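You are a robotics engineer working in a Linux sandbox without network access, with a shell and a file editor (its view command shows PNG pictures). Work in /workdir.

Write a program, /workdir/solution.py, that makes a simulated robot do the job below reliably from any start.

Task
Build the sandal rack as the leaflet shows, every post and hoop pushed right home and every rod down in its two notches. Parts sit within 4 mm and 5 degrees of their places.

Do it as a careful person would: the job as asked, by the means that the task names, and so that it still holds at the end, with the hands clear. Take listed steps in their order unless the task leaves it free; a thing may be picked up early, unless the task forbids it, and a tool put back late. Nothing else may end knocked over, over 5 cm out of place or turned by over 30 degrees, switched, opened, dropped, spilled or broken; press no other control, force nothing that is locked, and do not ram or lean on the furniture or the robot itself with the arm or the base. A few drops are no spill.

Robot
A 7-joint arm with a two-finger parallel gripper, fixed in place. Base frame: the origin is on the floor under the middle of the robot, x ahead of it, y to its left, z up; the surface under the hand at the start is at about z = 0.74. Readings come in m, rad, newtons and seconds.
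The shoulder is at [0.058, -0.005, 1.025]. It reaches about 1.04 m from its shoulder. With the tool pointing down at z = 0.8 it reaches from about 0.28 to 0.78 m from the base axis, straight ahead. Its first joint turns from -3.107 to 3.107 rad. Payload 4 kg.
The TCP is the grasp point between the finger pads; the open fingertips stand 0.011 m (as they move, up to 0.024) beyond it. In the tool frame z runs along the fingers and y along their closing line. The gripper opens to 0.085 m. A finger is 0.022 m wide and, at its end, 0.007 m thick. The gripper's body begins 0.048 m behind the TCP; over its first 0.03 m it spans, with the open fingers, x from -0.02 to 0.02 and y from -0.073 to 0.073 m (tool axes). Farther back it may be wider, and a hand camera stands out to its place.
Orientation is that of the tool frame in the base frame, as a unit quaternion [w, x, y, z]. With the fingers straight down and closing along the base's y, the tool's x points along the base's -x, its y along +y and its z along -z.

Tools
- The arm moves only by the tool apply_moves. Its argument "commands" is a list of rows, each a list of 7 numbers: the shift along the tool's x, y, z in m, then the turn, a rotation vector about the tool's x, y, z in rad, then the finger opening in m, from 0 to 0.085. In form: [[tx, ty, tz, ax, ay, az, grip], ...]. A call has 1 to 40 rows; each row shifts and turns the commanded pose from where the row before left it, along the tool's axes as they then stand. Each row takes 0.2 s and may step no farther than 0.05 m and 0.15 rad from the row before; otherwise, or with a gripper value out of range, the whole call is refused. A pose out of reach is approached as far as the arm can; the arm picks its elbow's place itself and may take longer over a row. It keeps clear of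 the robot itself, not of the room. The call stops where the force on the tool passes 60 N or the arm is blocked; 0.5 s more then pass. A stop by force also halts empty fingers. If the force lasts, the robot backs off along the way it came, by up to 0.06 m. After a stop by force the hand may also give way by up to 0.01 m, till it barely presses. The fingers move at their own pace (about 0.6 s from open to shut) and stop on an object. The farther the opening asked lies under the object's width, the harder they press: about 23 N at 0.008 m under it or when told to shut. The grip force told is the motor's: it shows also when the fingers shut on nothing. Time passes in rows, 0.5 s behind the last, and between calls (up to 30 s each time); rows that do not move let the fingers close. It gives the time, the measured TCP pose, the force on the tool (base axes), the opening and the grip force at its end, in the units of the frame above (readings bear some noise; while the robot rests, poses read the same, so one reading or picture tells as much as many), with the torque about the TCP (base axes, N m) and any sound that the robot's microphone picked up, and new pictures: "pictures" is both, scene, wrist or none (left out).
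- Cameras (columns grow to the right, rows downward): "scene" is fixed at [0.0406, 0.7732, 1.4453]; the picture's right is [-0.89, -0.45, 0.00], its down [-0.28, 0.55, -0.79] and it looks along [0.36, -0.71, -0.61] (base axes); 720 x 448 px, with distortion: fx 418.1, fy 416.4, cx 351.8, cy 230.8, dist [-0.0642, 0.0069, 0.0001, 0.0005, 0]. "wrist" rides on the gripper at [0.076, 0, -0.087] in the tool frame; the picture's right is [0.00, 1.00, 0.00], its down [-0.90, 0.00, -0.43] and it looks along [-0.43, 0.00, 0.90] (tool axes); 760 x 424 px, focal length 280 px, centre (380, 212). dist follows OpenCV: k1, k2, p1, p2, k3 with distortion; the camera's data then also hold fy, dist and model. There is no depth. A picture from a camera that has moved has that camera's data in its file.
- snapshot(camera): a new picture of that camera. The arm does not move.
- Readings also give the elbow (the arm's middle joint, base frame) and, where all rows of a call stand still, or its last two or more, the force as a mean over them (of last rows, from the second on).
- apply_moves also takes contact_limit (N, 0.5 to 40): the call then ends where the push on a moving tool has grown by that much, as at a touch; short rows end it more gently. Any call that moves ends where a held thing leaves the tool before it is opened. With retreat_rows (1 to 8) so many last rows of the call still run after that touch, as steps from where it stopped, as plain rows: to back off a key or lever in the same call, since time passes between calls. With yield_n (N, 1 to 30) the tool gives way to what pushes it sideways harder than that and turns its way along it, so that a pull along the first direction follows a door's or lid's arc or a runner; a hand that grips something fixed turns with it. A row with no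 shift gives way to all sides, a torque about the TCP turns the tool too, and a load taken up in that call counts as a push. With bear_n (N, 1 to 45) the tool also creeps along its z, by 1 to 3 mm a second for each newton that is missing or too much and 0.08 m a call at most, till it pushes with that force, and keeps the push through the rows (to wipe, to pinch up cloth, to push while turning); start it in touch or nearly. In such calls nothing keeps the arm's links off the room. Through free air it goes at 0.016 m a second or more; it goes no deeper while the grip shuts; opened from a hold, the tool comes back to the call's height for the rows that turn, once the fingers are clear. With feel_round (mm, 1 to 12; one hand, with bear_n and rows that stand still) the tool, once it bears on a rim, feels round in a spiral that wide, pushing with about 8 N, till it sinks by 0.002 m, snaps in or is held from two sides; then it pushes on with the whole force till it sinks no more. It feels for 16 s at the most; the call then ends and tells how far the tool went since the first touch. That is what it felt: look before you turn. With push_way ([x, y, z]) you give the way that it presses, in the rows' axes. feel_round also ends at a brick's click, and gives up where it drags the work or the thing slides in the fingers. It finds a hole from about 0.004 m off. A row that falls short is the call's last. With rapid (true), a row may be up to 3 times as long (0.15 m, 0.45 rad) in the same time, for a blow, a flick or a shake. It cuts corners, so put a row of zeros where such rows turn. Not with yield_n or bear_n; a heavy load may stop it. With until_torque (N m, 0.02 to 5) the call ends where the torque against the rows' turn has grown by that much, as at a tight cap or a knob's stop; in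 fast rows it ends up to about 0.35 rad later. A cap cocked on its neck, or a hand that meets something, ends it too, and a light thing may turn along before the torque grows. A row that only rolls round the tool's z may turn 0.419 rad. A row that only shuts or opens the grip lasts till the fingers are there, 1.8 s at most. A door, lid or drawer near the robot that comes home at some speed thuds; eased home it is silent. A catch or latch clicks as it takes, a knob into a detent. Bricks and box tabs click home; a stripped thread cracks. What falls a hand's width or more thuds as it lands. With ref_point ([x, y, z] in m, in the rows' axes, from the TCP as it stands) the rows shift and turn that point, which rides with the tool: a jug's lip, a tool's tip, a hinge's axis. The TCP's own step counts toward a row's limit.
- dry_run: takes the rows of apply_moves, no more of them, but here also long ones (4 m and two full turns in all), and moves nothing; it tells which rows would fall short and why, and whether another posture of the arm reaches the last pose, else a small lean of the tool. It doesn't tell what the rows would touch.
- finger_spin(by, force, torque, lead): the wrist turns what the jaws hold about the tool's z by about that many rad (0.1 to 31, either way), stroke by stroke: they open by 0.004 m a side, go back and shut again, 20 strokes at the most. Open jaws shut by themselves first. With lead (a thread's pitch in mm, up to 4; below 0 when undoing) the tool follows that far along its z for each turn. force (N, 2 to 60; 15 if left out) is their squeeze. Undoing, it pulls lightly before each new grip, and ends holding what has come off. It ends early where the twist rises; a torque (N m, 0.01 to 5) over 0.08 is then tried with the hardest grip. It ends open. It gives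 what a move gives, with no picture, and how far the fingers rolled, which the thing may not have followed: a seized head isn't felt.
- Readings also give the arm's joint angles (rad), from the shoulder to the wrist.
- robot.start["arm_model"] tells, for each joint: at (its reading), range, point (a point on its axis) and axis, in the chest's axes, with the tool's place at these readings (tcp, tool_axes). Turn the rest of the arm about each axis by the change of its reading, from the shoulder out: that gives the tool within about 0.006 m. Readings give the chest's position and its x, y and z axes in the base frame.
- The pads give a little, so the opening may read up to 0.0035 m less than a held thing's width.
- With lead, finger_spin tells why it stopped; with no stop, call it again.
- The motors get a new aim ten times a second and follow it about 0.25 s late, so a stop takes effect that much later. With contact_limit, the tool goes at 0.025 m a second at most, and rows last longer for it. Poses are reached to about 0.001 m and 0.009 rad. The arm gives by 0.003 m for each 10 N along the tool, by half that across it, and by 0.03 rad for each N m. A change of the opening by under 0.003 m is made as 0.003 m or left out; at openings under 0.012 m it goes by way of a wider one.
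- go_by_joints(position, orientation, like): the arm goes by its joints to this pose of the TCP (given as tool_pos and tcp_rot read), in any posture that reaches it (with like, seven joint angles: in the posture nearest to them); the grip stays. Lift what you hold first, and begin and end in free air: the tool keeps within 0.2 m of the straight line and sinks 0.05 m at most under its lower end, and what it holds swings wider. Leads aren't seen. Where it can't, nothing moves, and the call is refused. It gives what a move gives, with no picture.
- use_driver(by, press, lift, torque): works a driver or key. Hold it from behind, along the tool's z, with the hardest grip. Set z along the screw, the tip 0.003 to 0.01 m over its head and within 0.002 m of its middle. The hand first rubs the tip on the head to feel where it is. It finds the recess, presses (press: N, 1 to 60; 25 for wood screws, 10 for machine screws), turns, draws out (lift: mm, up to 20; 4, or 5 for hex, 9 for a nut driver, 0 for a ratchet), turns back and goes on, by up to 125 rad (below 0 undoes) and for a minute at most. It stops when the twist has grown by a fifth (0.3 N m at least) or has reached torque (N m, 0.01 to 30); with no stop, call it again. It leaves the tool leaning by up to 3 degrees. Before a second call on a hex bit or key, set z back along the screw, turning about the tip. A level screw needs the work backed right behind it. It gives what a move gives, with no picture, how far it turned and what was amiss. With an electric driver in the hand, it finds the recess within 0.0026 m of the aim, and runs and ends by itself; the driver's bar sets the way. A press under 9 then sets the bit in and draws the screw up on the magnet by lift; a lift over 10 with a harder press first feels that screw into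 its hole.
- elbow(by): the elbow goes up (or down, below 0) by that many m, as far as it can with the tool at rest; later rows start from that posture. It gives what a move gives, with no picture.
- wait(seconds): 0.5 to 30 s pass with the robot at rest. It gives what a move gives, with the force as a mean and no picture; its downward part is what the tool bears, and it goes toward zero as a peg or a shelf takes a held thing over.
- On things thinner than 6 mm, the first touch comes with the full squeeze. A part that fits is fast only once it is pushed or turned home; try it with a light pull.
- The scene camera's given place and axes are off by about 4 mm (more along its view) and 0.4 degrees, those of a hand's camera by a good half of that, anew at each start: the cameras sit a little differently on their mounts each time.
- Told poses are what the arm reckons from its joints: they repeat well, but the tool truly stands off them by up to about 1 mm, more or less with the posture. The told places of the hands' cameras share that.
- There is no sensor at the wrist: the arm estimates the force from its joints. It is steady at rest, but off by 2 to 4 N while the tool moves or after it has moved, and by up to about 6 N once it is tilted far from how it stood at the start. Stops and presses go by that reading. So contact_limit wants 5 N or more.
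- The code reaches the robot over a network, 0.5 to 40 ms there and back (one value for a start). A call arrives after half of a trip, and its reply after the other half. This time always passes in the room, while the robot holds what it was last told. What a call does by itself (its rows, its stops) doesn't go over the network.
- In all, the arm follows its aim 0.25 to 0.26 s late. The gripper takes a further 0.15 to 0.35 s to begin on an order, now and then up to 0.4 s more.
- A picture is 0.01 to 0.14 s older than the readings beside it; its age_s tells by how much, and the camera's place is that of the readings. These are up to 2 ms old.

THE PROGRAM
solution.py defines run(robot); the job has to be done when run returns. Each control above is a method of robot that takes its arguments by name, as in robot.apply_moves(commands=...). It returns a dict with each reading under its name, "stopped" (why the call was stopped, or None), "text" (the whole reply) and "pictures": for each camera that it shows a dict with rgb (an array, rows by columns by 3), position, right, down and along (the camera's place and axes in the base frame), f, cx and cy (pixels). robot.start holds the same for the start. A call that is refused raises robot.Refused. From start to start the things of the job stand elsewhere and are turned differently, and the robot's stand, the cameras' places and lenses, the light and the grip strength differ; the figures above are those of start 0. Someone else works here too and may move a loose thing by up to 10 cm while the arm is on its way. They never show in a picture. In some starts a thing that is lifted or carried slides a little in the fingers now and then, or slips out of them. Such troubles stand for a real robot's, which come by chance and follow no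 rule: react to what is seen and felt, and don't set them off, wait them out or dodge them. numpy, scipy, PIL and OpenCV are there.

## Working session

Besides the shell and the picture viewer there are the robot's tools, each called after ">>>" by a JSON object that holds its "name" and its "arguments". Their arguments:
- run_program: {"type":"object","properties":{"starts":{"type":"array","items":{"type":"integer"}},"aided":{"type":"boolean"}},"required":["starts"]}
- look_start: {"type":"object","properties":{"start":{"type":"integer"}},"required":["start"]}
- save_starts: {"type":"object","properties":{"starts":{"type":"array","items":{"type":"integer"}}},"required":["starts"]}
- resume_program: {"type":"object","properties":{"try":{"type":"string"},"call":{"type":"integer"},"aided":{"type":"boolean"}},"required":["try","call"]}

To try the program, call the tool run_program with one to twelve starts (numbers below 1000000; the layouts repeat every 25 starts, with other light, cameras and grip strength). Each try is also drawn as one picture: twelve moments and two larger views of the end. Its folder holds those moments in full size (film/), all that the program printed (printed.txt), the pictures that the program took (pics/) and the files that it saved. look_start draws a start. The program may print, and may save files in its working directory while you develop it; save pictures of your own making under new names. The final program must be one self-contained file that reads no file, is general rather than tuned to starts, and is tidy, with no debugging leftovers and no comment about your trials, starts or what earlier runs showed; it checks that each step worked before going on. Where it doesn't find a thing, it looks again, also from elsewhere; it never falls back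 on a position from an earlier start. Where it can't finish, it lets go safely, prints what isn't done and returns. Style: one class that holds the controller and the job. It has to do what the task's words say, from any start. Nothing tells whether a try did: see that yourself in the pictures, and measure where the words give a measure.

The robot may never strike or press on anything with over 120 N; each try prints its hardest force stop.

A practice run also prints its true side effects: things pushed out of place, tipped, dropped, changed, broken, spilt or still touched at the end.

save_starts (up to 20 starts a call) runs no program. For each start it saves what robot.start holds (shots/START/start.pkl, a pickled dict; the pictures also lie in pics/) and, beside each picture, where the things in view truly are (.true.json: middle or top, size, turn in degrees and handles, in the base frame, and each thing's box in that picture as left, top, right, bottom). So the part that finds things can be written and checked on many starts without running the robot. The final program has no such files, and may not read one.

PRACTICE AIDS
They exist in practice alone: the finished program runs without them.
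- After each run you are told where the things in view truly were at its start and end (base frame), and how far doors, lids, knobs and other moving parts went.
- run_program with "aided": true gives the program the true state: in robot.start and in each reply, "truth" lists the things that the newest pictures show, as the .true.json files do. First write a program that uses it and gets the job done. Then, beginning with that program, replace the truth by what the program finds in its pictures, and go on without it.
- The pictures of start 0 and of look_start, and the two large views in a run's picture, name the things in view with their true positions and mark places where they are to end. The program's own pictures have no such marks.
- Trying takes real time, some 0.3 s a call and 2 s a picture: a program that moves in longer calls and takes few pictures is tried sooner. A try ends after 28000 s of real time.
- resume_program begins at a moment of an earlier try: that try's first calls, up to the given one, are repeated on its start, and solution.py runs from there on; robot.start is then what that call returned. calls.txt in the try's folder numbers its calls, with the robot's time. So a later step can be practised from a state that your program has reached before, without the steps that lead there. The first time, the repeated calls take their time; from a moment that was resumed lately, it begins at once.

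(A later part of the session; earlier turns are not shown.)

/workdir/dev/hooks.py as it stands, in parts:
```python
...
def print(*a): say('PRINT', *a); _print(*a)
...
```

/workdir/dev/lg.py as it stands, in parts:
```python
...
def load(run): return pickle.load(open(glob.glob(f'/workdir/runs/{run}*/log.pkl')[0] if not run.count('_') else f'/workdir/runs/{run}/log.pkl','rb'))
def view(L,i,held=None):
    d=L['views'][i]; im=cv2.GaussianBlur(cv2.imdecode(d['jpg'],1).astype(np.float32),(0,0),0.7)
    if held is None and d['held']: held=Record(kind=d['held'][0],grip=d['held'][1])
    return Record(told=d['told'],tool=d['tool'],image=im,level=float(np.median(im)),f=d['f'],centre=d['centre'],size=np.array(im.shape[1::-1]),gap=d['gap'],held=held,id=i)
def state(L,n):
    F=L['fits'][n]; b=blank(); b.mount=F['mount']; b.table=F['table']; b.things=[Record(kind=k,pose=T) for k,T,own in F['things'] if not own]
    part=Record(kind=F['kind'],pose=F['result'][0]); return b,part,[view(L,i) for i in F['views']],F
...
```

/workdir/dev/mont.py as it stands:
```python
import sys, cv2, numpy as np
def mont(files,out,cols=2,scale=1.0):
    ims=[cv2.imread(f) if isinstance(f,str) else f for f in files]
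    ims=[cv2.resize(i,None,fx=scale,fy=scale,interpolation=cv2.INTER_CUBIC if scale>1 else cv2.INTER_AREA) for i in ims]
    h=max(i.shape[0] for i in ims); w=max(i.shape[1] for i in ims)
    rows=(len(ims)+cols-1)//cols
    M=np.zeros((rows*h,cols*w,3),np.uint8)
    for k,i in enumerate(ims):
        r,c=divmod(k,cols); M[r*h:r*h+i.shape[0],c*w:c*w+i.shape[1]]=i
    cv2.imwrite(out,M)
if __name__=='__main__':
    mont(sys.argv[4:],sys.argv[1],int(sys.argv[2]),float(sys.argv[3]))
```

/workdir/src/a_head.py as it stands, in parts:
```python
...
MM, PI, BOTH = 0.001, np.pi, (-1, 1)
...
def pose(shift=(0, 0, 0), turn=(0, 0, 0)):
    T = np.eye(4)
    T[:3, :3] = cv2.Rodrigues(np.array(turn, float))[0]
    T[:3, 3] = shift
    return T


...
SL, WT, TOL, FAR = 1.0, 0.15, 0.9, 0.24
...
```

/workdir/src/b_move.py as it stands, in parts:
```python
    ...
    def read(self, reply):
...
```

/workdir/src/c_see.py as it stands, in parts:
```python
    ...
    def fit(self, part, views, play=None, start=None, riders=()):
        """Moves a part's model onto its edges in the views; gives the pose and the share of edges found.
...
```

```bash
cd /workdir; cat dev/hooks.py dev/build.sh dev/lg.py dev/slides.py dev/t10.py dev/t9.py
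```

```text
# ======== dev hooks
import pickle, time, traceback, os
np.set_printoptions(suppress=True, precision=1, linewidth=200)
LOG = dict(views=[], fits=[], events=[], truth=[])
OUT = []
def say(*a): OUT.append(' '.join(map(str, a)))
_print = print
def print(*a): say('PRINT', *a); _print(*a)
def d6(A, B): return np.r_[(A - B)[:3, 3] * 1e3, rotvec(A @ inv(B)) * 1e3].round(1).tolist()
def wrap(name, after=None, before=None):
    f = getattr(RackBuilder, name)
    def g(s, *a, **k):
        c = before(s, *a, **k) if before else None
        r = f(s, *a, **k)
        if after: after(s, c, r, *a, **k)
        return r
    setattr(RackBuilder, name, g)
def a_read(s, c, r, reply):
    s.reply = reply; s.calls = getattr(s, 'calls', -1) + 1
    p = (reply.get('pictures') or {}).get('wrist')
    if p:
        s.view.id = len(LOG['views'])
        LOG['views'].append(dict(jpg=cv2.imencode('.jpg', p['rgb'], [cv2.IMWRITE_JPEG_QUALITY, 97, cv2.IMWRITE_JPEG_SAMPLING_FACTOR, cv2.IMWRITE_JPEG_SAMPLING_FACTOR_444])[1], told=s.view.told, tool=s.view.tool, gap=s.gap, f=p['f'], centre=s.view.centre, call=s.calls,
            held=s.held and (s.held.kind, s.held.grip), truth=reply.get('truth')))
    snd = [l for l in reply['text'].split('\n') if 'sound' in l or 'heard' in l or 'microphone' in l]
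    if snd: say('    SOUND', s.calls, snd)
    if reply['stopped'] and 'as was asked' not in reply['stopped']: say('    STOP', s.calls, reply['stopped'][:200], np.array(reply['joint angles']), reply['tool_pos'], reply['wrist_force'], reply['finger_gap'])
wrap('read', a_read)
def a_fit(s, c, r, part, views, play=None, start=None, riders=()):
    s.lastfit = r
    if not getattr(s, 'quiet', 0):
        LOG['fits'].append(dict(kind=part.kind, views=[v.id for v in views], play=play, start=c, result=r, held=part is s.held, mount=s.mount, table=s.table, riders=[(x.part.kind, x.place) for x in riders],
            things=[(t.kind, t.pose, t is part or any(x.part is t for x in riders)) for t in s.things], grip=s.held and s.held.grip))
        say('    fit', len(LOG['fits']) - 1, part.kind, [v.id for v in views][-3:], d6(r[0], c), round(r[1], 2))
wrap('fit', a_fit, lambda s, part, views, play=None, start=None, riders=(): start if start is not None else part.grip if part is s.held else part.pose)
def hush(s, *a, **k): s.quiet = getattr(s, 'quiet', 0) + 1; return s.held and s.held.grip
def a_find(s, c, r, kind, views, count, poses=None):
    s.quiet -= 1
    if count: say('  find', kind, count, [(t.pose[:3, 3] * 1e3).round().astype(int).tolist() + [round(t.quality, 2)] for t in r], 'views', views[0].id)
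wrap('find', a_find, hush)
def a_mount(s, c, r, views): s.quiet -= 1; say('  mount', r, d6(s.mount, np.eye(4)), s.base.pose[:3, 3] * 1e3)
wrap('solve_mount', a_mount, hush)
def a_grip(s, c, r, *a):
    s.quiet -= 1
    LOG['events'].append(dict(what='grip', kind=s.held.kind, view=s.view.id, before=c, after=s.held.grip, mount=s.mount, things=[(t.kind, t.pose) for t in s.things]))
    f = KIT[s.held.kind].feet
    say('    grip v', s.view.id, d6(s.held.grip, c), 'feet', ((moved(s.held.grip, f) - moved(c, f)) * 1e3).round(1).tolist(), r and round(r, 2))
wrap('measure_grip', a_grip, hush)
def a_probe(s, c, r, target, force, *a, **k): say('    probe', s.calls, force, 'left', (s.tool - target)[:3, 3] * 1e3, 'z', round(s.tool[2, 3] * 1e3, 1), 'F', s.reply['wrist_force'], 'stop' if s.stopped else '', 'gap', s.gap)
wrap('probe', a_probe)
def a_settle(s, c, r, target, points): say('    settle', s.calls - c, ((moved(s.tool, points) - moved(target, points)) * 1e3).round(1).tolist())
wrap('settle', a_settle, lambda s, *a: s.calls)
def a_plan(s, c, r, *a):
    T = r.part.pose @ r.twin @ r.grasp.tool
    say('    plan', r.part.pose[:3, 3] * 1e3, 'g', r.grasp.cost, 'cost', round(r.cost, 1), 'tilt', round(np.degrees(np.arccos(min(1, -T[2, 2])))), np.array(posture(T)[1]))
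wrap('plan_grasp', a_plan)
def b_fill(s, slot):
    i = [x is slot for x in s.slots].index(True)
    if i >= STOP_AT: raise KeyboardInterrupt
    say('SLOT', i, slot.kind, 'call', s.calls, 'view', len(LOG['views']), 't', s.reply['time'])
wrap('fill', None, b_fill)
def a_inspect(s, c, r, slot, part):
    say('  inspect', np.array(r) * 1e3)
    s.marks = getattr(s, 'marks', []) + [f'{slot.kind[:2]}{r[0] * 1e3:.1f}/{r[1] * 1e3:.1f}']
    T = s.reply.get('truth') or []
    for t in T:
        if t['name'] == 'rack base' or t['name'].endswith(slot.kind) and norm(np.array(t['centre']) - part.pose[:3, 3]) < 0.04: say('    TRUE', t['name'], t['centre'], t['yaw'], t['tilt'], t['foot_top_z'])
wrap('inspect', a_inspect)
def run(robot):
    t0 = time.time(); s = RackBuilder(robot)
    try: s.build()
    except KeyboardInterrupt: pass
    except BaseException: say(traceback.format_exc()); print(traceback.format_exc()[-500:])
    print('filled', sum(bool(x.part) for x in s.slots), 'calls', s.calls, 'views', len(LOG['views']), 'real', round(time.time() - t0), 'cpu', round(time.process_time()), *getattr(s, 'marks', []))
    open('trace.txt', 'w').write('\n'.join(OUT) + '\n'); pickle.dump(LOG, open('log.pkl', 'wb'))
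#!/bin/bash
# usage: build.sh [STOP_AT]  (dev build with hooks) | build.sh final
cd /workdir; cat src/*.py > solution.py
if [ "$1" != final ]; then cat dev/hooks.py >> solution.py; echo "STOP_AT = ${1:-99}" >> solution.py; fi
python3 -c "import ast;ast.parse(open('solution.py').read());exec(open('solution.py').read())"; wc -l solution.py
"""usage: lg.py RUN item... ; item = vN (view) | fN (fit overlay, last view; fN.k = k-th view) | gN (grip overlay at view N). opts: s=scale c=cols crop=WxH"""
from off import *
def load(run): return pickle.load(open(glob.glob(f'/workdir/runs/{run}*/log.pkl')[0] if not run.count('_') else f'/workdir/runs/{run}/log.pkl','rb'))
def view(L,i,held=None):
    d=L['views'][i]; im=cv2.GaussianBlur(cv2.imdecode(d['jpg'],1).astype(np.float32),(0,0),0.7)
    if held is None and d['held']: held=Record(kind=d['held'][0],grip=d['held'][1])
    return Record(told=d['told'],tool=d['tool'],image=im,level=float(np.median(im)),f=d['f'],centre=d['centre'],size=np.array(im.shape[1::-1]),gap=d['gap'],held=held,id=i)
def state(L,n):
    F=L['fits'][n]; b=blank(); b.mount=F['mount']; b.table=F['table']; b.things=[Record(kind=k,pose=T) for k,T,own in F['things'] if not own]
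    part=Record(kind=F['kind'],pose=F['result'][0]); return b,part,[view(L,i) for i in F['views']],F
def gstate(L,n):
    E=[e for e in L['events'] if e['view']==n][0]; b=blank(); b.mount=E['mount']; b.things=[Record(kind=k,pose=T) for k,T in E['things']]
    b.held=Record(kind=E['kind'],grip=E['before']); b.view=view(L,n,b.held); b.tool=b.view.tool; return b,E
if __name__=='__main__':
    L=load(sys.argv[1]); o=dict(a.split('=') for a in sys.argv[2:] if '=' in a); s=float(o.get('s',1)); crop=tuple(map(int,o['crop'].split('x'))) if 'crop' in o else None; ims=[]
    for a in sys.argv[2:]:
        if '=' in a: continue
        if '_' in a: L=load(a); continue
        if a[0]=='v': im=cv2.resize(cv2.imdecode(L['views'][int(a[1:])]['jpg'],1)[:,:,::-1].copy(),None,fx=s,fy=s)
        if a[0]=='f':
            n,k=(a[1:]+'.-1').split('.')[:2]; b,p,V,F=state(L,int(n)); im=draw(b,[(p,p.pose)]+[(Record(kind=kk),p.pose@T) for kk,T in F['riders']],V[int(k)],s,crop=crop)
        if a[0]=='g': b,E=gstate(L,int(a[1:])); im=draw(b,[(b.held,E['after'])],b.view,s,held=True,crop=crop)
        im=im.copy(); cv2.putText(im,a,(5,20),0,0.7,(255,0,255),2); ims.append(im)
    mont(ims,'/workdir/pics/a.png',int(o.get('c',2)))
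from lg import *
NM={'post':'short post','rail':'side rail','rod':'shelf rod','hoop':'end hoop'}
def heldtruth(d):
    k,g=d['held']; best=None
    for t in d['truth'] or []:
        if t['name']==NM[k]:
            c=moved(inv(d['tool']),t['centre'])
            if abs(c[1])<0.008 and norm(c)<0.09: best=(c,t)
    return best
if __name__=='__main__':
  for run in sys.argv[1:]:
    L=load(run); last=None; out=[]
    for i,d in enumerate(L['views']):
        if not d['held']: last=None; continue
        h=heldtruth(d)
        if h is None: continue
        if last is not None and norm(h[0]-last[0])>0.0019: out.append(f"{d['held'][0]} v{i} {((h[0]-last[0])*1e3).round()} h{(np.diff(last[1]['foot_top_z'])[0]*1e3):.0f}->{(np.diff(h[1]['foot_top_z'])[0]*1e3):.0f}")
        last=h
    print(run,out)
from off import *
for st in (14,17,18,21,523,1011):
    L=pickle.load(open(f'/workdir/runs/009_start{st}/log.pkl','rb'))
    b=RackBuilder(Record(start=L['start']))
    V={k:mkview(o['pictures']['wrist']) for k,o in L.items()}; SV=[V[f'sv{i}'] for i in range(8)]
    print(st,[round(float(s),2) for s,T in b.guesses('base',SV)[:4]])
    seq=iter(SV+[V[f'ca{i}'] for i in range(4)]); b.travel=lambda T: next(seq)
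    t=time.time(); b.take_stock(); print('  ',round(time.time()-t),' '.join(f'{t.kind}{getattr(t,"quality",0)*100:.0f}' for t in b.things))
from off import *
for st in range(25):
    TT={}
    for c in('scene','wrist'):
        for t in json.load(open(f'/workdir/shots/{st}/pics/000_{c}.true.json'))['things']: TT[(t['name'],tuple(t['centre']))]=t
    b=blank(); b.things=[Record(kind=k,pose=T,failures=0) for k,T in (truepose(t) for t in TT.values() if t['name'] in('rack base','short post','side rail','shelf rod','end hoop'))]
    b.base=[t for t in b.things if t.kind=='base'][0]
    c=np.mean([t.pose[:3,3] for t in b.things if t.kind=='post'],0); b.things.append(Record(kind='post stand',pose=pose((c[0],c[1],.74),PI/2*Z)))
    out=[];t0=time.time()
    for kind,depth,places in STEPS:
        for place in places:
            slot=Record(kind=kind,depth=depth*MM,place=place)
            parts=[t for t in b.things if t.kind==kind and not hasattr(t,'done')]
            if not parts: parts=[Record(kind=kind,failures=0,pose=pose((0.5,0.55,0.757) if kind=='rod' else (0.7,0.42,0.816),PI/2*Z))]; b.things+=parts
            try: p=b.plan_grasp(parts,slot)
            except RuntimeError as e: out.append(f'FAIL {kind} {parts[0].pose[:2,3]}'); part=parts[0]
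            else:
                part=p.part; T=part.pose@p.twin@p.grasp.tool; g=b.squeezed(kind,inv(p.grasp.tool)); c2,pl=b.placing(slot,g,p.grasp.opening,p.cloud); P=b.base.pose@pl@inv(g)
                c1=b.crowding(T,p.grasp.opening,p.cloud)
                if p.cost+c1+c2>3.5 and kind!='hoop': out.append(f'{kind}[g{p.grasp.cost:.1f} s{p.cost-p.grasp.cost:.1f} c{c1:.1f} p{c2:.1f} tilt{np.degrees(np.arccos(-T[2,2])):.0f}/{np.degrees(np.arccos(min(1,-P[2,2]))):.0f} w{np.round(posture(P)[1],1)}]')
            part.pose=b.base.pose@place; part.done=1
    print(st,f'{time.time()-t0:.0f}s',*out)
```

```bash
cd /workdir; ls runs/011_start3 runs/011_start3/film | head -40; du -sh runs/*; df -h . | tail -1; cat dev/off.py
```

```text
runs/011_start3:
calls.txt
film
film.png
log.pkl
pics
printed.txt
solution.py
trace.txt

runs/011_start3/film:
00_0s.png
01_24s.png
02_84s.png
03_128s.png
04_163s.png
05_205s.png
06_260s.png
07_324s.png
08_404s.png
09_561s.png
10_701s.png
11_863s.png
888K	runs/002_start1
22M	runs/004_start0
41M	runs/005_start0
34M	runs/006_start0
38M	runs/007_start0
64M	runs/008_start0
30M	runs/009_start1011
30M	runs/009_start14
31M	runs/009_start17
31M	runs/009_start18
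30M	runs/009_start21
32M	runs/009_start523
76M	runs/010_start3
95M	runs/011_start0
150M	runs/011_start10
99M	runs/011_start23
143M	runs/011_start3
/dev/vda        252G  2.4G   79G   3% /
import sys,pickle,time,json
sys.path.insert(0,'/workdir/dev')
from mont import mont
import glob
exec(''.join(open(f).read() for f in sorted(glob.glob('/workdir/src/[a-y]_*.py'))))
np.set_printoptions(suppress=True,precision=2,linewidth=170)
CAMT=np.eye(4); CAMT[:3,3]=[0.0757,0,-0.0872]; CAMT[:3,:3]=Rotation.from_matrix(np.array([[0,1,0],[-0.9027,0,-0.4303],[-0.4303,0,0.9027]]).T).as_matrix()
def mkview(w,gap=0.085,held=None):
    T=np.eye(4); T[:3,:3]=Rotation.from_matrix(np.array([w['right'],w['down'],w['along']]).T).as_matrix(); T[:3,3]=w['position']
    im=cv2.GaussianBlur(w['rgb'].astype(np.float32),(0,0),0.7)
    return Record(told=T,tool=T@inv(CAMT),image=im,level=float(np.median(im)),f=w['f'],centre=np.array([w['cx'],w['cy']])-0.5,size=np.array(im.shape[1::-1]),gap=gap,held=held)
def blank():
    b=RackBuilder.__new__(RackBuilder); b.mount=np.eye(4); b.things=[]; b.held=None; b.random=np.random.default_rng(0); b.table=0.74; return b
def draw(b,parts,view,scale=2,held=False,crop=None):
    im=cv2.resize(np.clip(view.image*min(2,120/view.level),0,255).astype(np.uint8)[:,:,::-1],None,fx=scale,fy=scale,interpolation=cv2.INTER_CUBIC); A=[]
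    for part,T in parts:
        e=b.edge_profiles(part,view.tool@T if held else T,view,3)
        if not e: continue
        o,w=b.nearest_edges(e.strength); A.append(e.spots)
        for s,oo,ww in zip(e.spots,o,w): cv2.circle(im,tuple(np.round((s+0.5)*scale-0.5).astype(int).tolist()),1,(0,255,255) if ww>0.25 and abs(oo)<1 else (0,0,255),-1)
    if crop and A:
        c=(np.vstack(A).mean(0)*scale).astype(int); x=np.clip(c[0]-crop[0]//2,0,im.shape[1]-crop[0]); y=np.clip(c[1]-crop[1]//2,0,im.shape[0]-crop[1]); im=im[y:y+crop[1],x:x+crop[0]]
    return im
def truepose(t):
    k={'rack base':'base','short post':'post','side rail':'rail','shelf rod':'rod','end hoop':'hoop'}[t['name']]
    c=np.array(t['centre'],float); yaw=np.radians(t['yaw']+(90 if k in('rail','hoop') else 0))
    if k=='base': c[2]=0.74
    if k=='hoop': c[2]=t['foot_top_z'][1]-0.008
    return k,(pose(c)@UPRIGHT if k=='post' else pose(c,(0,0,yaw)))
```

```bash
cd /workdir/dev; time python3 t10.py
```

```text
14 [0.73, 0.39, 0.33, 0.31]Traceback (most recent call last):
  File "/workdir/dev/t10.py", line 8, in <module>
    t=time.time(); b.take_stock(); print('  ',round(time.time()-t),' '.join(f'{t.kind}{getattr(t,"quality",0)*100:.0f}' for t in b.things))
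                   ~~~~~~~~~~~~^^
  File "<string>", line 669, in take_stock
  File "<string>", line 656, in find_base
  File "/workdir/dev/t10.py", line 7, in <lambda>
    seq=iter(SV+[V[f'ca{i}'] for i in range(4)]); b.travel=lambda T: next(seq)
                                                                     ~~~~^^^^^
StopIteration

real	0m4.624s
user	0m4.939s
sys	0m0.533s
```

```bash
cd /workdir/dev; python3 slides.py 010_start3 011_start0 011_start10 011_start23 011_start3; sed -n 1,70p ../runs/011_start3/trace.txt | cut -c1-200
```

```text
010_start3 ['rail v91 [-1.  1.  3.] h44->45']
011_start0 []
011_start10 []
011_start23 ['post v43 [-20.  -3.  29.] h121->120', 'post v44 [ -9.   3. -20.] h120->121']
011_start3 []
    fit 0 base [6, 7, 8] [-0.4, 1.2, -0.0, 0.0, 0.0, 11.3] 0.58
  mount True [-1.5, 0.3, 2.0, 3.8, -0.7, 0.8] [ 537.1 -109.5  740.3]
  mount True [-1.5, 0.3, 2.0, 3.9, -0.7, 0.8] [ 537.1 -109.5  740.3]
  find eight posts 1 [[410, -469, 740, 0.91]] views 1
  find post 8 [[383, -394, 806, 0.93], [437, -444, 806, 0.93], [437, -394, 806, 0.93], [438, -544, 806, 0.92], [383, -444, 806, 0.91], [384, -494, 806, 0.89], [384, -544, 805, 0.89], [437, -494, 806, 
  find hoop 2 [[684, 351, 817, 0.91], [734, 351, 817, 0.87]] views 1
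  find rail 4 [[677, -535, 762, 0.97], [617, -361, 762, 0.94], [635, -429, 762, 0.93], [512, -607, 762, 0.89]] views 1
  find rod 6 [[546, 341, 758, 0.81], [503, 341, 757, 0.81], [458, 341, 757, 0.8], [326, 323, 747, 0.78], [593, 302, 758, 0.77], [389, 307, 757, 0.74]] views 1
    fit 1 post [6, 7, 8] [-0.0, -0.0, 0.0, -0.1, 0.1, -0.0] 0.94
    fit 2 post [6, 7, 8] [-0.1, 0.1, 0.0, 1.0, 1.9, -0.0] 0.96
    fit 3 post [6, 7, 8] [-0.0, -0.0, -0.0, -0.1, -0.0, 0.0] 0.93
    fit 4 post [6, 7, 8] [-0.1, 0.0, 0.0, 0.3, 1.7, 0.0] 0.92
    fit 5 post [6, 7, 8] [0.0, -0.0, -0.0, 0.0, 0.0, -0.0] 0.91
    fit 6 post [6, 7, 8] [0.1, -0.0, 0.0, -0.2, -2.4, 0.0] 0.92
    fit 7 post [6, 7, 8] [-0.1, 0.2, -0.0, 2.8, 1.4, 0.0] 0.91
    fit 8 post [6, 7, 8] [0.1, -0.0, 0.0, -0.7, -1.2, 0.0] 0.89
SLOT 0 post call 17 view 15 t 52.9
    plan [ 383.1 -394.2  806.1] g 0 cost 0.0 tilt 0 [-0.   0.9 -0.1]
    fit 9 post [15] [0.0, 0.3, -0.7, 2.2, -2.0, 0.0] 0.95
    fit 10 post [8, 15, 15] [0.1, 0.3, -0.3, 3.9, -1.8, 0.0] 0.95
    probe 19 8 left [1.2 0.3 0.4] z 852.4 F [-0.4, -1.2, 1.3]  gap 0.0363
    probe 21 30 left [0.1 0.  0.3] z 892.5 F [-0.4, -0.1, -1.3]  gap 0.0159
    grip v 18 [-0.5, -0.0, 5.7, -4.8, 6.7, 0.5] feet [[-0.1, 0.2, 5.7]] 0.97
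    fit 11 base [18] [-0.5, -0.1, -0.0, 0.0, 0.0, 0.8] 0.88
    grip v 19 [0.0, 0.0, 0.1, -0.5, 1.7, -0.1] feet [[0.1, 0.1, 0.1]] 1.01
    fit 12 base [18, 19] [0.1, -0.1, -0.0, 0.0, 0.0, -0.1] 0.86
    settle 1 [[-0.1, 0.1, 0.4]]
    probe 25 5 left [-0.1  0.   0. ] z 875.9 F [2.0, -1.2, 0.6]  gap 0.0159
    grip v 20 [-0.1, -0.0, 0.1, 0.6, 0.5, -0.1] feet [[-0.1, -0.0, 0.1]] 0.99
    probe 26 12 left [0.3 0.2 5.3] z 855.9 F [-2.0, -0.7, 7.9]  gap 0.0159
    fit 13 base [22, 23] [-0.3, 0.7, -0.0, 0.0, 0.0, 0.2] 0.81
    fit 14 post [22, 23] [0.1, -0.2, 0.2, -1.0, -0.0, 0.0] 0.94
  inspect [0.2 0.2]
    TRUE rack base [0.537, -0.11, 0.755] -83.0 0 [0.74, 0.771]
    TRUE short post [0.64, -0.258, 0.805] -61.0 0 [0.745, 0.865]
SLOT 1 post call 29 view 24 t 112.3
    plan [ 437.2 -394.1  806.1] g 0 cost 0.1 tilt 0 [-0.   1.   0.8]
    fit 15 post [24] [0.2, 0.1, -0.3, 0.8, 0.1, -0.0] 0.9
    fit 16 post [8, 24, 24] [0.2, 0.1, -0.1, 2.0, -0.1, -0.0] 0.92
    probe 31 8 left [-0.6  0.2 -0.4] z 851.7 F [0.7, -1.8, 2.2]  gap 0.0363
    probe 33 30 left [ 0.1 -0.1 -0.2] z 891.6 F [0.4, -0.5, -1.2]  gap 0.0159
    grip v 27 [0.0, -0.2, 1.3, 0.5, 20.7, -0.1] feet [[1.3, -0.2, 1.3]] 0.96
    fit 17 base [27] [0.2, -0.1, -0.0, 0.0, 0.0, -0.5] 0.77
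    grip v 28 [-0.0, 0.0, 0.0, -0.4, 0.1, -0.1] feet [[-0.0, 0.0, 0.0]] 0.99
    fit 18 base [27, 28] [-0.1, 0.1, -0.0, 0.0, 0.0, 0.1] 0.75
    settle 1 [[0.4, -0.3, 0.1]]
    probe 37 5 left [-0.1  0.4  0. ] z 870.7 F [0.7, -1.8, 0.8]  gap 0.0159
    grip v 29 [-0.1, -0.0, 0.0, 0.6, -0.8, -0.1] feet [[-0.2, -0.1, 0.0]] 1.01
    probe 38 12 left [ 0.1 -0.1  5.2] z 850.8 F [-2.4, 0.1, 11.6]  gap 0.0159
    fit 19 base [31, 32] [0.2, 0.1, -0.0, 0.0, 0.0, 0.3] 0.78
    fit 20 post [31, 32] [0.1, -0.1, -0.1, -1.8, -2.3, -0.0] 0.9
  inspect [ 0.1 -0.1]
    TRUE rack base [0.537, -0.11, 0.755] -83.0 0 [0.74, 0.771]
    TRUE short post [0.472, -0.279, 0.805] -38.0 0 [0.745, 0.865]
SLOT 2 post call 41 view 33 t 144.4
    plan [ 437.1 -444.2  806. ] g 0 cost 0.0 tilt 0 [-0.   1.1 -0.1]
    fit 21 post [33] [-0.3, 0.1, -0.5, 1.4, -2.3, 0.0] 0.94
    fit 22 post [8, 33, 33] [-0.1, -0.1, -0.3, 0.1, -2.9, 0.0] 0.93
    probe 43 8 left [ 0.3 -0.2 -0.4] z 851.4 F [-0.1, -1.7, 2.2]  gap 0.0363
    probe 45 30 left [0.  0.1 0.2] z 891.7 F [0.4, -1.3, -1.1]  gap 0.0159
    grip v 36 [0.4, -0.3, -0.0, 1.1, 6.5, -0.0] feet [[0.7, -0.4, -0.0]] 0.97
    fit 23 base [36] [-0.1, -0.2, -0.0, 0.0, 0.0, 0.1] 0.81
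    grip v 37 [-0.0, 0.0, 0.1, 0.0, 2.6, -0.0] feet [[0.1, 0.0, 0.1]] 1.0
    fit 24 base [36, 37] [0.0, -0.0, -0.0, 0.0, 0.0, 0.1] 0.75
    settle 5 [[-0.2, 0.7, -0.2]]
    probe 53 5 left [-0.3  0.1  0.2] z 869.2 F [0.7, -1.2, 1.3]  gap 0.0159
    grip v 38 [-0.3, 0.0, 0.3, 0.2, 0.4, -0.0] feet [[-0.3, 0.0, 0.3]] 1.01
    probe 54 12 left [0.2 0.4 6.2] z 850.7 F [-1.1, -0.4, 9.8]  gap 0.0159
    fit 25 base [40, 41] [-0.6, 0.4, -0.0, 0.0, 0.0, 3.3] 0.82
    fit 26 post [40, 41] [0.1, -0.0, -0.0, -0.1, -2.2, -0.0] 0.9
```

```bash
cd /workdir/dev; cat > t14.py <<'EOF'
"""static quality benchmark: true vs false hypotheses, per kind and situation"""
import off
from lg import *
from multiprocessing import Pool
cv2.setNumThreads(1)
VAR=eval(sys.argv[1])
def job(run):
    L=load(run); rng=np.random.default_rng(1); out=[]; cache={}
    for n,F in enumerate(L['fits']):
        if F['held'] or F['result'][1]<0.5 or len(F['views'])>8: continue
        if F['kind']=='base' and rng.random()>0.15: continue
        if len(F['views'])==8 and rng.random()>0.25: continue
        b,p,V,F=state(L,n); sit=F['kind']+str(len(V)); riders=[Record(part=Record(kind=k),place=T) for k,T in F['riders']]
        a=rng.random()*7; false=pose(rng.uniform(.02,.04)*np.array((np.cos(a),np.sin(a),0)))@p.pose@(pose(turn=(0,0,rng.choice(BOTH)*rng.uniform(0.2,0.5))) if p.kind!='post' else np.eye(4))
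        for i,v in enumerate(VAR):
            vars(off).update(v)
            T,q=b.fit(p,V,F['play'],riders=riders); q2=b.fit(p,V,F['play'],start=false,riders=riders)[1]
            out.append((sit,i,q,q2,norm((T-p.pose)[:3,3])*1e3,run,n))
    return out
if __name__=='__main__':
    R=sum(Pool(2).map(job,['010_start3','011_start0','011_start10','011_start23','011_start3']),[]); pickle.dump(R,open('/tmp/t14.pkl','wb'))
    for sit in sorted({r[0] for r in R}):
        s=f'{sit:6s} n{sum(r[0]==sit and r[1]==0 for r in R):3d}'
        for i in range(len(VAR)):
            A=np.array([r[2:5] for r in R if r[0]==sit and r[1]==i])
            s+=' | T %.2f %.2f F %.2f %.2f d%.1f'%(A[:,0].min(),np.median(A[:,0]),np.median(A[:,1]),A[:,1].max(),A[:,2].max())
        print(s)
EOF
export OMP_NUM_THREADS=1 OPENBLAS_NUM_THREADS=1; time python3 t14.py "[dict(SL=0,WT=.15),dict(SL=0.5,WT=.15),dict(SL=1,WT=.15),dict(SL=1,WT=.01)]"
```

```text
base1  n 11 | T 0.45 0.61 F 0.10 0.26 d0.6 | T 0.44 0.61 F 0.08 0.18 d0.7 | T 0.45 0.62 F 0.08 0.16 d0.5 | T 0.45 0.62 F 0.08 0.18 d0.5
base2  n 16 | T 0.38 0.59 F 0.11 0.20 d0.7 | T 0.37 0.60 F 0.07 0.12 d0.8 | T 0.38 0.60 F 0.06 0.11 d0.7 | T 0.37 0.60 F 0.08 0.13 d0.7
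hoop1  n  4 | T 0.89 0.91 F 0.03 0.16 d0.6 | T 0.90 0.92 F 0.02 0.17 d0.6 | T 0.86 0.89 F 0.02 0.16 d0.4 | T 0.86 0.89 F 0.04 0.16 d0.5
hoop2  n  4 | T 0.60 0.63 F 0.08 0.14 d0.9 | T 0.59 0.62 F 0.11 0.16 d1.0 | T 0.57 0.59 F 0.06 0.10 d0.7 | T 0.58 0.60 F 0.07 0.13 d0.6
hoop8  n  8 | T 0.52 0.63 F 0.18 0.34 d1.0 | T 0.53 0.65 F 0.23 0.35 d2.2 | T 0.54 0.65 F 0.23 0.35 d1.0 | T 0.56 0.66 F 0.24 0.37 d2.4
post1  n 34 | T 0.69 0.90 F 0.29 0.56 d0.8 | T 0.70 0.89 F 0.23 0.45 d0.8 | T 0.68 0.88 F 0.17 0.38 d0.8 | T 0.70 0.88 F 0.22 0.42 d0.8
post2  n 34 | T 0.50 0.89 F 0.39 0.56 d2.4 | T 0.43 0.88 F 0.29 0.46 d2.6 | T 0.40 0.84 F 0.23 0.45 d1.8 | T 0.41 0.84 F 0.27 0.46 d2.1
post8  n 20 | T 0.42 0.76 F 0.33 0.65 d3.9 | T 0.00 0.69 F 0.28 0.54 d3.3 | T 0.00 0.64 F 0.18 0.56 d3.3 | T 0.00 0.66 F 0.23 0.55 d3.2
rail1  n 15 | T 0.67 0.78 F 0.07 0.09 d0.8 | T 0.67 0.79 F 0.05 0.08 d0.8 | T 0.66 0.78 F 0.04 0.07 d0.7 | T 0.67 0.77 F 0.05 0.07 d0.7
rail2  n 15 | T 0.51 0.70 F 0.10 0.14 d0.7 | T 0.47 0.71 F 0.08 0.12 d1.1 | T 0.53 0.71 F 0.06 0.09 d1.4 | T 0.50 0.70 F 0.08 0.10 d0.5
rail8  n  8 | T 0.60 0.76 F 0.13 0.18 d1.9 | T 0.62 0.77 F 0.11 0.16 d1.2 | T 0.64 0.78 F 0.10 0.17 d1.1 | T 0.64 0.77 F 0.10 0.17 d0.9
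rod1   n 20 | T 0.43 0.87 F 0.28 0.43 d1.7 | T 0.41 0.87 F 0.19 0.35 d1.8 | T 0.40 0.81 F 0.17 0.25 d1.7 | T 0.43 0.82 F 0.20 0.32 d1.7
rod2   n 16 | T 0.67 0.84 F 0.30 0.42 d5.1 | T 0.65 0.83 F 0.23 0.31 d5.0 | T 0.61 0.82 F 0.19 0.28 d5.0 | T 0.64 0.82 F 0.26 0.33 d5.0
rod8   n 16 | T 0.48 0.53 F 0.09 0.25 d1.7 | T 0.50 0.56 F 0.08 0.25 d1.8 | T 0.52 0.57 F 0.06 0.24 d1.7 | T 0.53 0.57 F 0.07 0.21 d1.7
real	1m12.007s
user	2m14.277s
sys	0m0.704s
```

```bash
cd /workdir; cat src/*.py > /tmp/new.py; diff <(sed '/======== dev hooks/,$d' solution.py) /tmp/new.py
```

```text
226c226
<             [(lathe(0, X, ((-176.5, 4.5), (176.5, 4.5))), SHEEN)]
---
>             [(lathe(0, X, ((-176.5, 6), (176.5, 6))), SHEEN)]
254a255
> SL, WT, TOL, FAR = 1.0, 0.15, 0.9, 0.24
402a404,405
>             if colour == SHEEN:  # from afar, only the bright core of a thin shaft shows
>                 places, colour = (places - 0.0015 * normals[k], SHEEN) if norm(nearest) > FAR else (places, CHROME)
446,450c449,456
<         steps = np.arange(-2 * width - 1, 2 * width + 2) / 2
<         grid = (spots[:, None] + steps[:, None] * way[:, None]).astype(np.float32)
<         tones = cv2.remap(view.image, grid, None, cv2.INTER_CUBIC, borderMode=cv2.BORDER_REPLICATE)
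<         fall = (tones[:, :-2] - tones[:, 2:]) / (tones.mean((1, 2), keepdims=True) + 0.25 * view.level)
<         strength = np.where(colour.any(1)[:, None], np.maximum((fall * colour[:, None]).sum(2), 0), norm(fall, axis=2))
---
>         grid = spots[:, None] + np.arange(-2 * width - 1, 2 * width + 2)[:, None] / 2 * way[:, None]
>         left, right = (cv2.remap(view.image, (grid + way[:, None, ::-1] * (i, -i) * 0.7).astype(np.float32), None,
>                                  cv2.INTER_CUBIC, borderMode=cv2.BORDER_REPLICATE) for i in BOTH)
>         tones = (left + right) / 2
>         fall, slant = tones[:, :-2] - tones[:, 2:], (left - right)[:, 1:-1]
>         tinted = (fall @ colour[:, :, None] - abs(slant @ colour[:, :, None]) * SL)[..., 0]
>         strength = np.where(colour.any(1)[:, None], tinted, norm(fall, axis=2) - norm(slant, axis=2) * SL)
>         strength = np.maximum(strength, 0) / (tones[:, 1:-1].mean(2) + 0.25 * view.level)
452c458,459
<         return Record(place=place, gain=gain, strength=strength.astype(np.float32), spots=spots, way=way)
---
>         return Record(place=place, gain=gain, strength=strength.astype(np.float32), spots=spots, way=way,
>                       hidden=hidden.sum())
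477c484
<             slope, strength = [], []
---
>             slope, strength, hidden = [], [], 0
484a492
>                     hidden += edges.hidden
497c505
<                 quality = float(np.mean((weight > 0.25) & (abs(offset - slope @ change) < 1.0)))
---
>                 quality = np.sum((weight > WT) & (abs(offset - slope @ change) < TOL)) / (len(slope) + 0.15 * hidden)
933,934d940
< 
< 
```

```bash
cd /workdir; python3 - <<'EOF'
p='src/c_see.py'; s=open(p).read()
s=s.replace("(tones[:, 1:-1].mean(2) + 0.25 * view.level)","(cv2.blur(tones[:, 1:-1].mean(2), (NW, 1)) + 0.25 * view.level)")
open(p,'w').write(s)
p='src/a_head.py'; s=open(p).read()
s=s.replace("SL, WT, TOL, FAR = 1.0, 0.15, 0.9, 0.24","SL, WT, TOL, FAR, NW = 1.0, 0.15, 0.9, 0.24, 25")
open(p,'w').write(s)
EOF
cd dev; export OMP_NUM_THREADS=1 OPENBLAS_NUM_THREADS=1; time python3 t14.py "[dict(SL=0,WT=.25,TOL=1),dict(SL=1,WT=.15,TOL=1),dict(SL=1,WT=.15,TOL=1.3),dict(SL=1.5,WT=.1,TOL=1.3)]"
```

```text
base1  n 11 | T 0.45 0.68 F 0.10 0.22 d0.1 | T 0.44 0.68 F 0.06 0.17 d0.3 | T 0.48 0.69 F 0.08 0.19 d0.3 | T 0.49 0.68 F 0.07 0.18 d0.3
base2  n 16 | T 0.33 0.72 F 0.09 0.18 d0.3 | T 0.34 0.72 F 0.07 0.12 d0.3 | T 0.39 0.75 F 0.08 0.14 d0.3 | T 0.38 0.74 F 0.06 0.13 d0.3
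hoop1  n  4 | T 0.92 0.95 F 0.02 0.16 d0.3 | T 0.90 0.92 F 0.03 0.16 d0.2 | T 0.93 0.94 F 0.03 0.19 d0.2 | T 0.90 0.91 F 0.03 0.19 d0.2
hoop2  n  4 | T 0.63 0.69 F 0.13 0.14 d0.4 | T 0.58 0.65 F 0.06 0.11 d0.2 | T 0.64 0.69 F 0.06 0.11 d0.2 | T 0.60 0.66 F 0.05 0.11 d0.2
hoop8  n  8 | T 0.70 0.80 F 0.21 0.42 d0.6 | T 0.72 0.77 F 0.25 0.42 d1.2 | T 0.80 0.85 F 0.21 0.46 d1.2 | T 0.78 0.82 F 0.23 0.46 d1.2
post1  n 34 | T 0.83 0.90 F 0.26 0.52 d0.8 | T 0.77 0.88 F 0.18 0.40 d0.8 | T 0.80 0.90 F 0.21 0.42 d0.8 | T 0.77 0.87 F 0.18 0.38 d0.8
post2  n 34 | T 0.50 0.90 F 0.37 0.55 d2.2 | T 0.40 0.86 F 0.25 0.47 d2.8 | T 0.43 0.90 F 0.27 0.51 d2.6 | T 0.41 0.87 F 0.23 0.44 d2.9
post8  n 20 | T 0.38 0.78 F 0.31 0.69 d2.7 | T 0.00 0.68 F 0.21 0.68 d3.0 | T 0.00 0.73 F 0.22 0.68 d3.0 | T 0.00 0.68 F 0.19 0.75 d2.7
rail1  n 15 | T 0.82 0.91 F 0.06 0.09 d0.1 | T 0.81 0.89 F 0.05 0.06 d0.1 | T 0.92 0.96 F 0.06 0.09 d0.1 | T 0.89 0.94 F 0.04 0.08 d0.2
rail2  n 15 | T 0.59 0.90 F 0.08 0.14 d0.2 | T 0.62 0.87 F 0.08 0.11 d0.4 | T 0.77 0.94 F 0.09 0.12 d0.2 | T 0.76 0.92 F 0.07 0.11 d0.2
rail8  n  8 | T 0.75 0.92 F 0.15 0.26 d0.6 | T 0.80 0.91 F 0.13 0.25 d0.7 | T 0.85 0.94 F 0.15 0.28 d0.7 | T 0.85 0.92 F 0.09 0.27 d0.8
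rod1   n 20 | T 0.51 0.88 F 0.25 0.43 d1.9 | T 0.43 0.83 F 0.19 0.27 d1.9 | T 0.49 0.88 F 0.23 0.34 d1.9 | T 0.46 0.85 F 0.23 0.30 d1.9
rod2   n 16 | T 0.62 0.84 F 0.30 0.37 d5.3 | T 0.59 0.82 F 0.21 0.28 d5.0 | T 0.65 0.87 F 0.25 0.35 d4.6 | T 0.67 0.86 F 0.23 0.35 d5.3
rod8   n 16 | T 0.57 0.66 F 0.10 0.32 d1.6 | T 0.58 0.67 F 0.06 0.19 d1.7 | T 0.61 0.76 F 0.07 0.32 d1.6 | T 0.61 0.72 F 0.05 0.23 d1.5
real	1m13.906s
user	2m18.844s
sys	0m0.606s
```

```bash
cd /workdir; sed -i 's/SL, WT, TOL, FAR, NW = .*/SL, WT, TOL, FAR, NW = 1.0, 0.15, 1.3, 0.24, 25/' src/a_head.py; cd dev; python3 - <<'EOF'
import pickle
R=[r for r in pickle.load(open('/tmp/t14.pkl','rb')) if r[1]==2]
for r in sorted(R,key=lambda r:r[2])[:18]: print(r[0],round(r[2],2),round(r[4],1),r[5],r[6],end=' | ')
print()
for r in sorted(R,key=lambda r:-r[3])[:6]: print(r[0],round(r[3],2),r[5],r[6],end=' | ')
print()
for r in sorted(R,key=lambda r:-r[4])[:10]: print(r[0],round(r[2],2),round(r[4],1),r[5],r[6],end=' | ')
EOF
```

```text
post8 0.0 0.0 011_start23 188 | post8 0.3 0.8 011_start23 212 | base2 0.39 0.2 011_start10 60 | post2 0.43 1.7 011_start23 46 | base2 0.45 0.3 011_start0 74 | post2 0.46 2.6 011_start23 20 | post8 0.47 2.9 011_start23 164 | base1 0.48 0.3 011_start0 73 | rod1 0.49 0.7 011_start10 57 | rod1 0.51 1.2 011_start23 146 | base1 0.57 0.1 011_start10 129 | rod1 0.59 1.3 011_start23 140 | rod8 0.61 1.6 011_start10 120 | rod8 0.63 0.9 011_start23 55 | rod1 0.63 1.9 011_start3 111 | base1 0.64 0.0 011_start0 35 | hoop2 0.64 0.1 011_start10 132 | post2 0.65 0.4 011_start23 72 | 
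post8 0.68 011_start23 213 | post8 0.67 011_start23 65 | post2 0.51 011_start3 68 | hoop8 0.46 011_start23 179 | post8 0.45 011_start23 38 | hoop8 0.44 011_start23 180 | 
rod2 0.87 4.6 011_start3 56 | rod2 0.7 4.3 011_start23 139 | rod2 0.88 3.7 011_start10 116 | rod2 0.92 3.3 011_start10 126 | post8 0.69 3.0 011_start23 213 | post8 0.47 2.9 011_start23 164 | rod2 0.81 2.8 011_start0 56 | rod2 0.89 2.8 011_start3 116 | rod2 0.65 2.7 011_start23 118 | post2 0.46 2.6 011_start23 20 | 
```

```bash
cd /workdir/dev; python3 lg.py 011_start10 f60 f57 011_start23 f46.0 f46.1 011_start3 f56.0 f56.1 s=1.1 c=2
```

```text
(no output)
```

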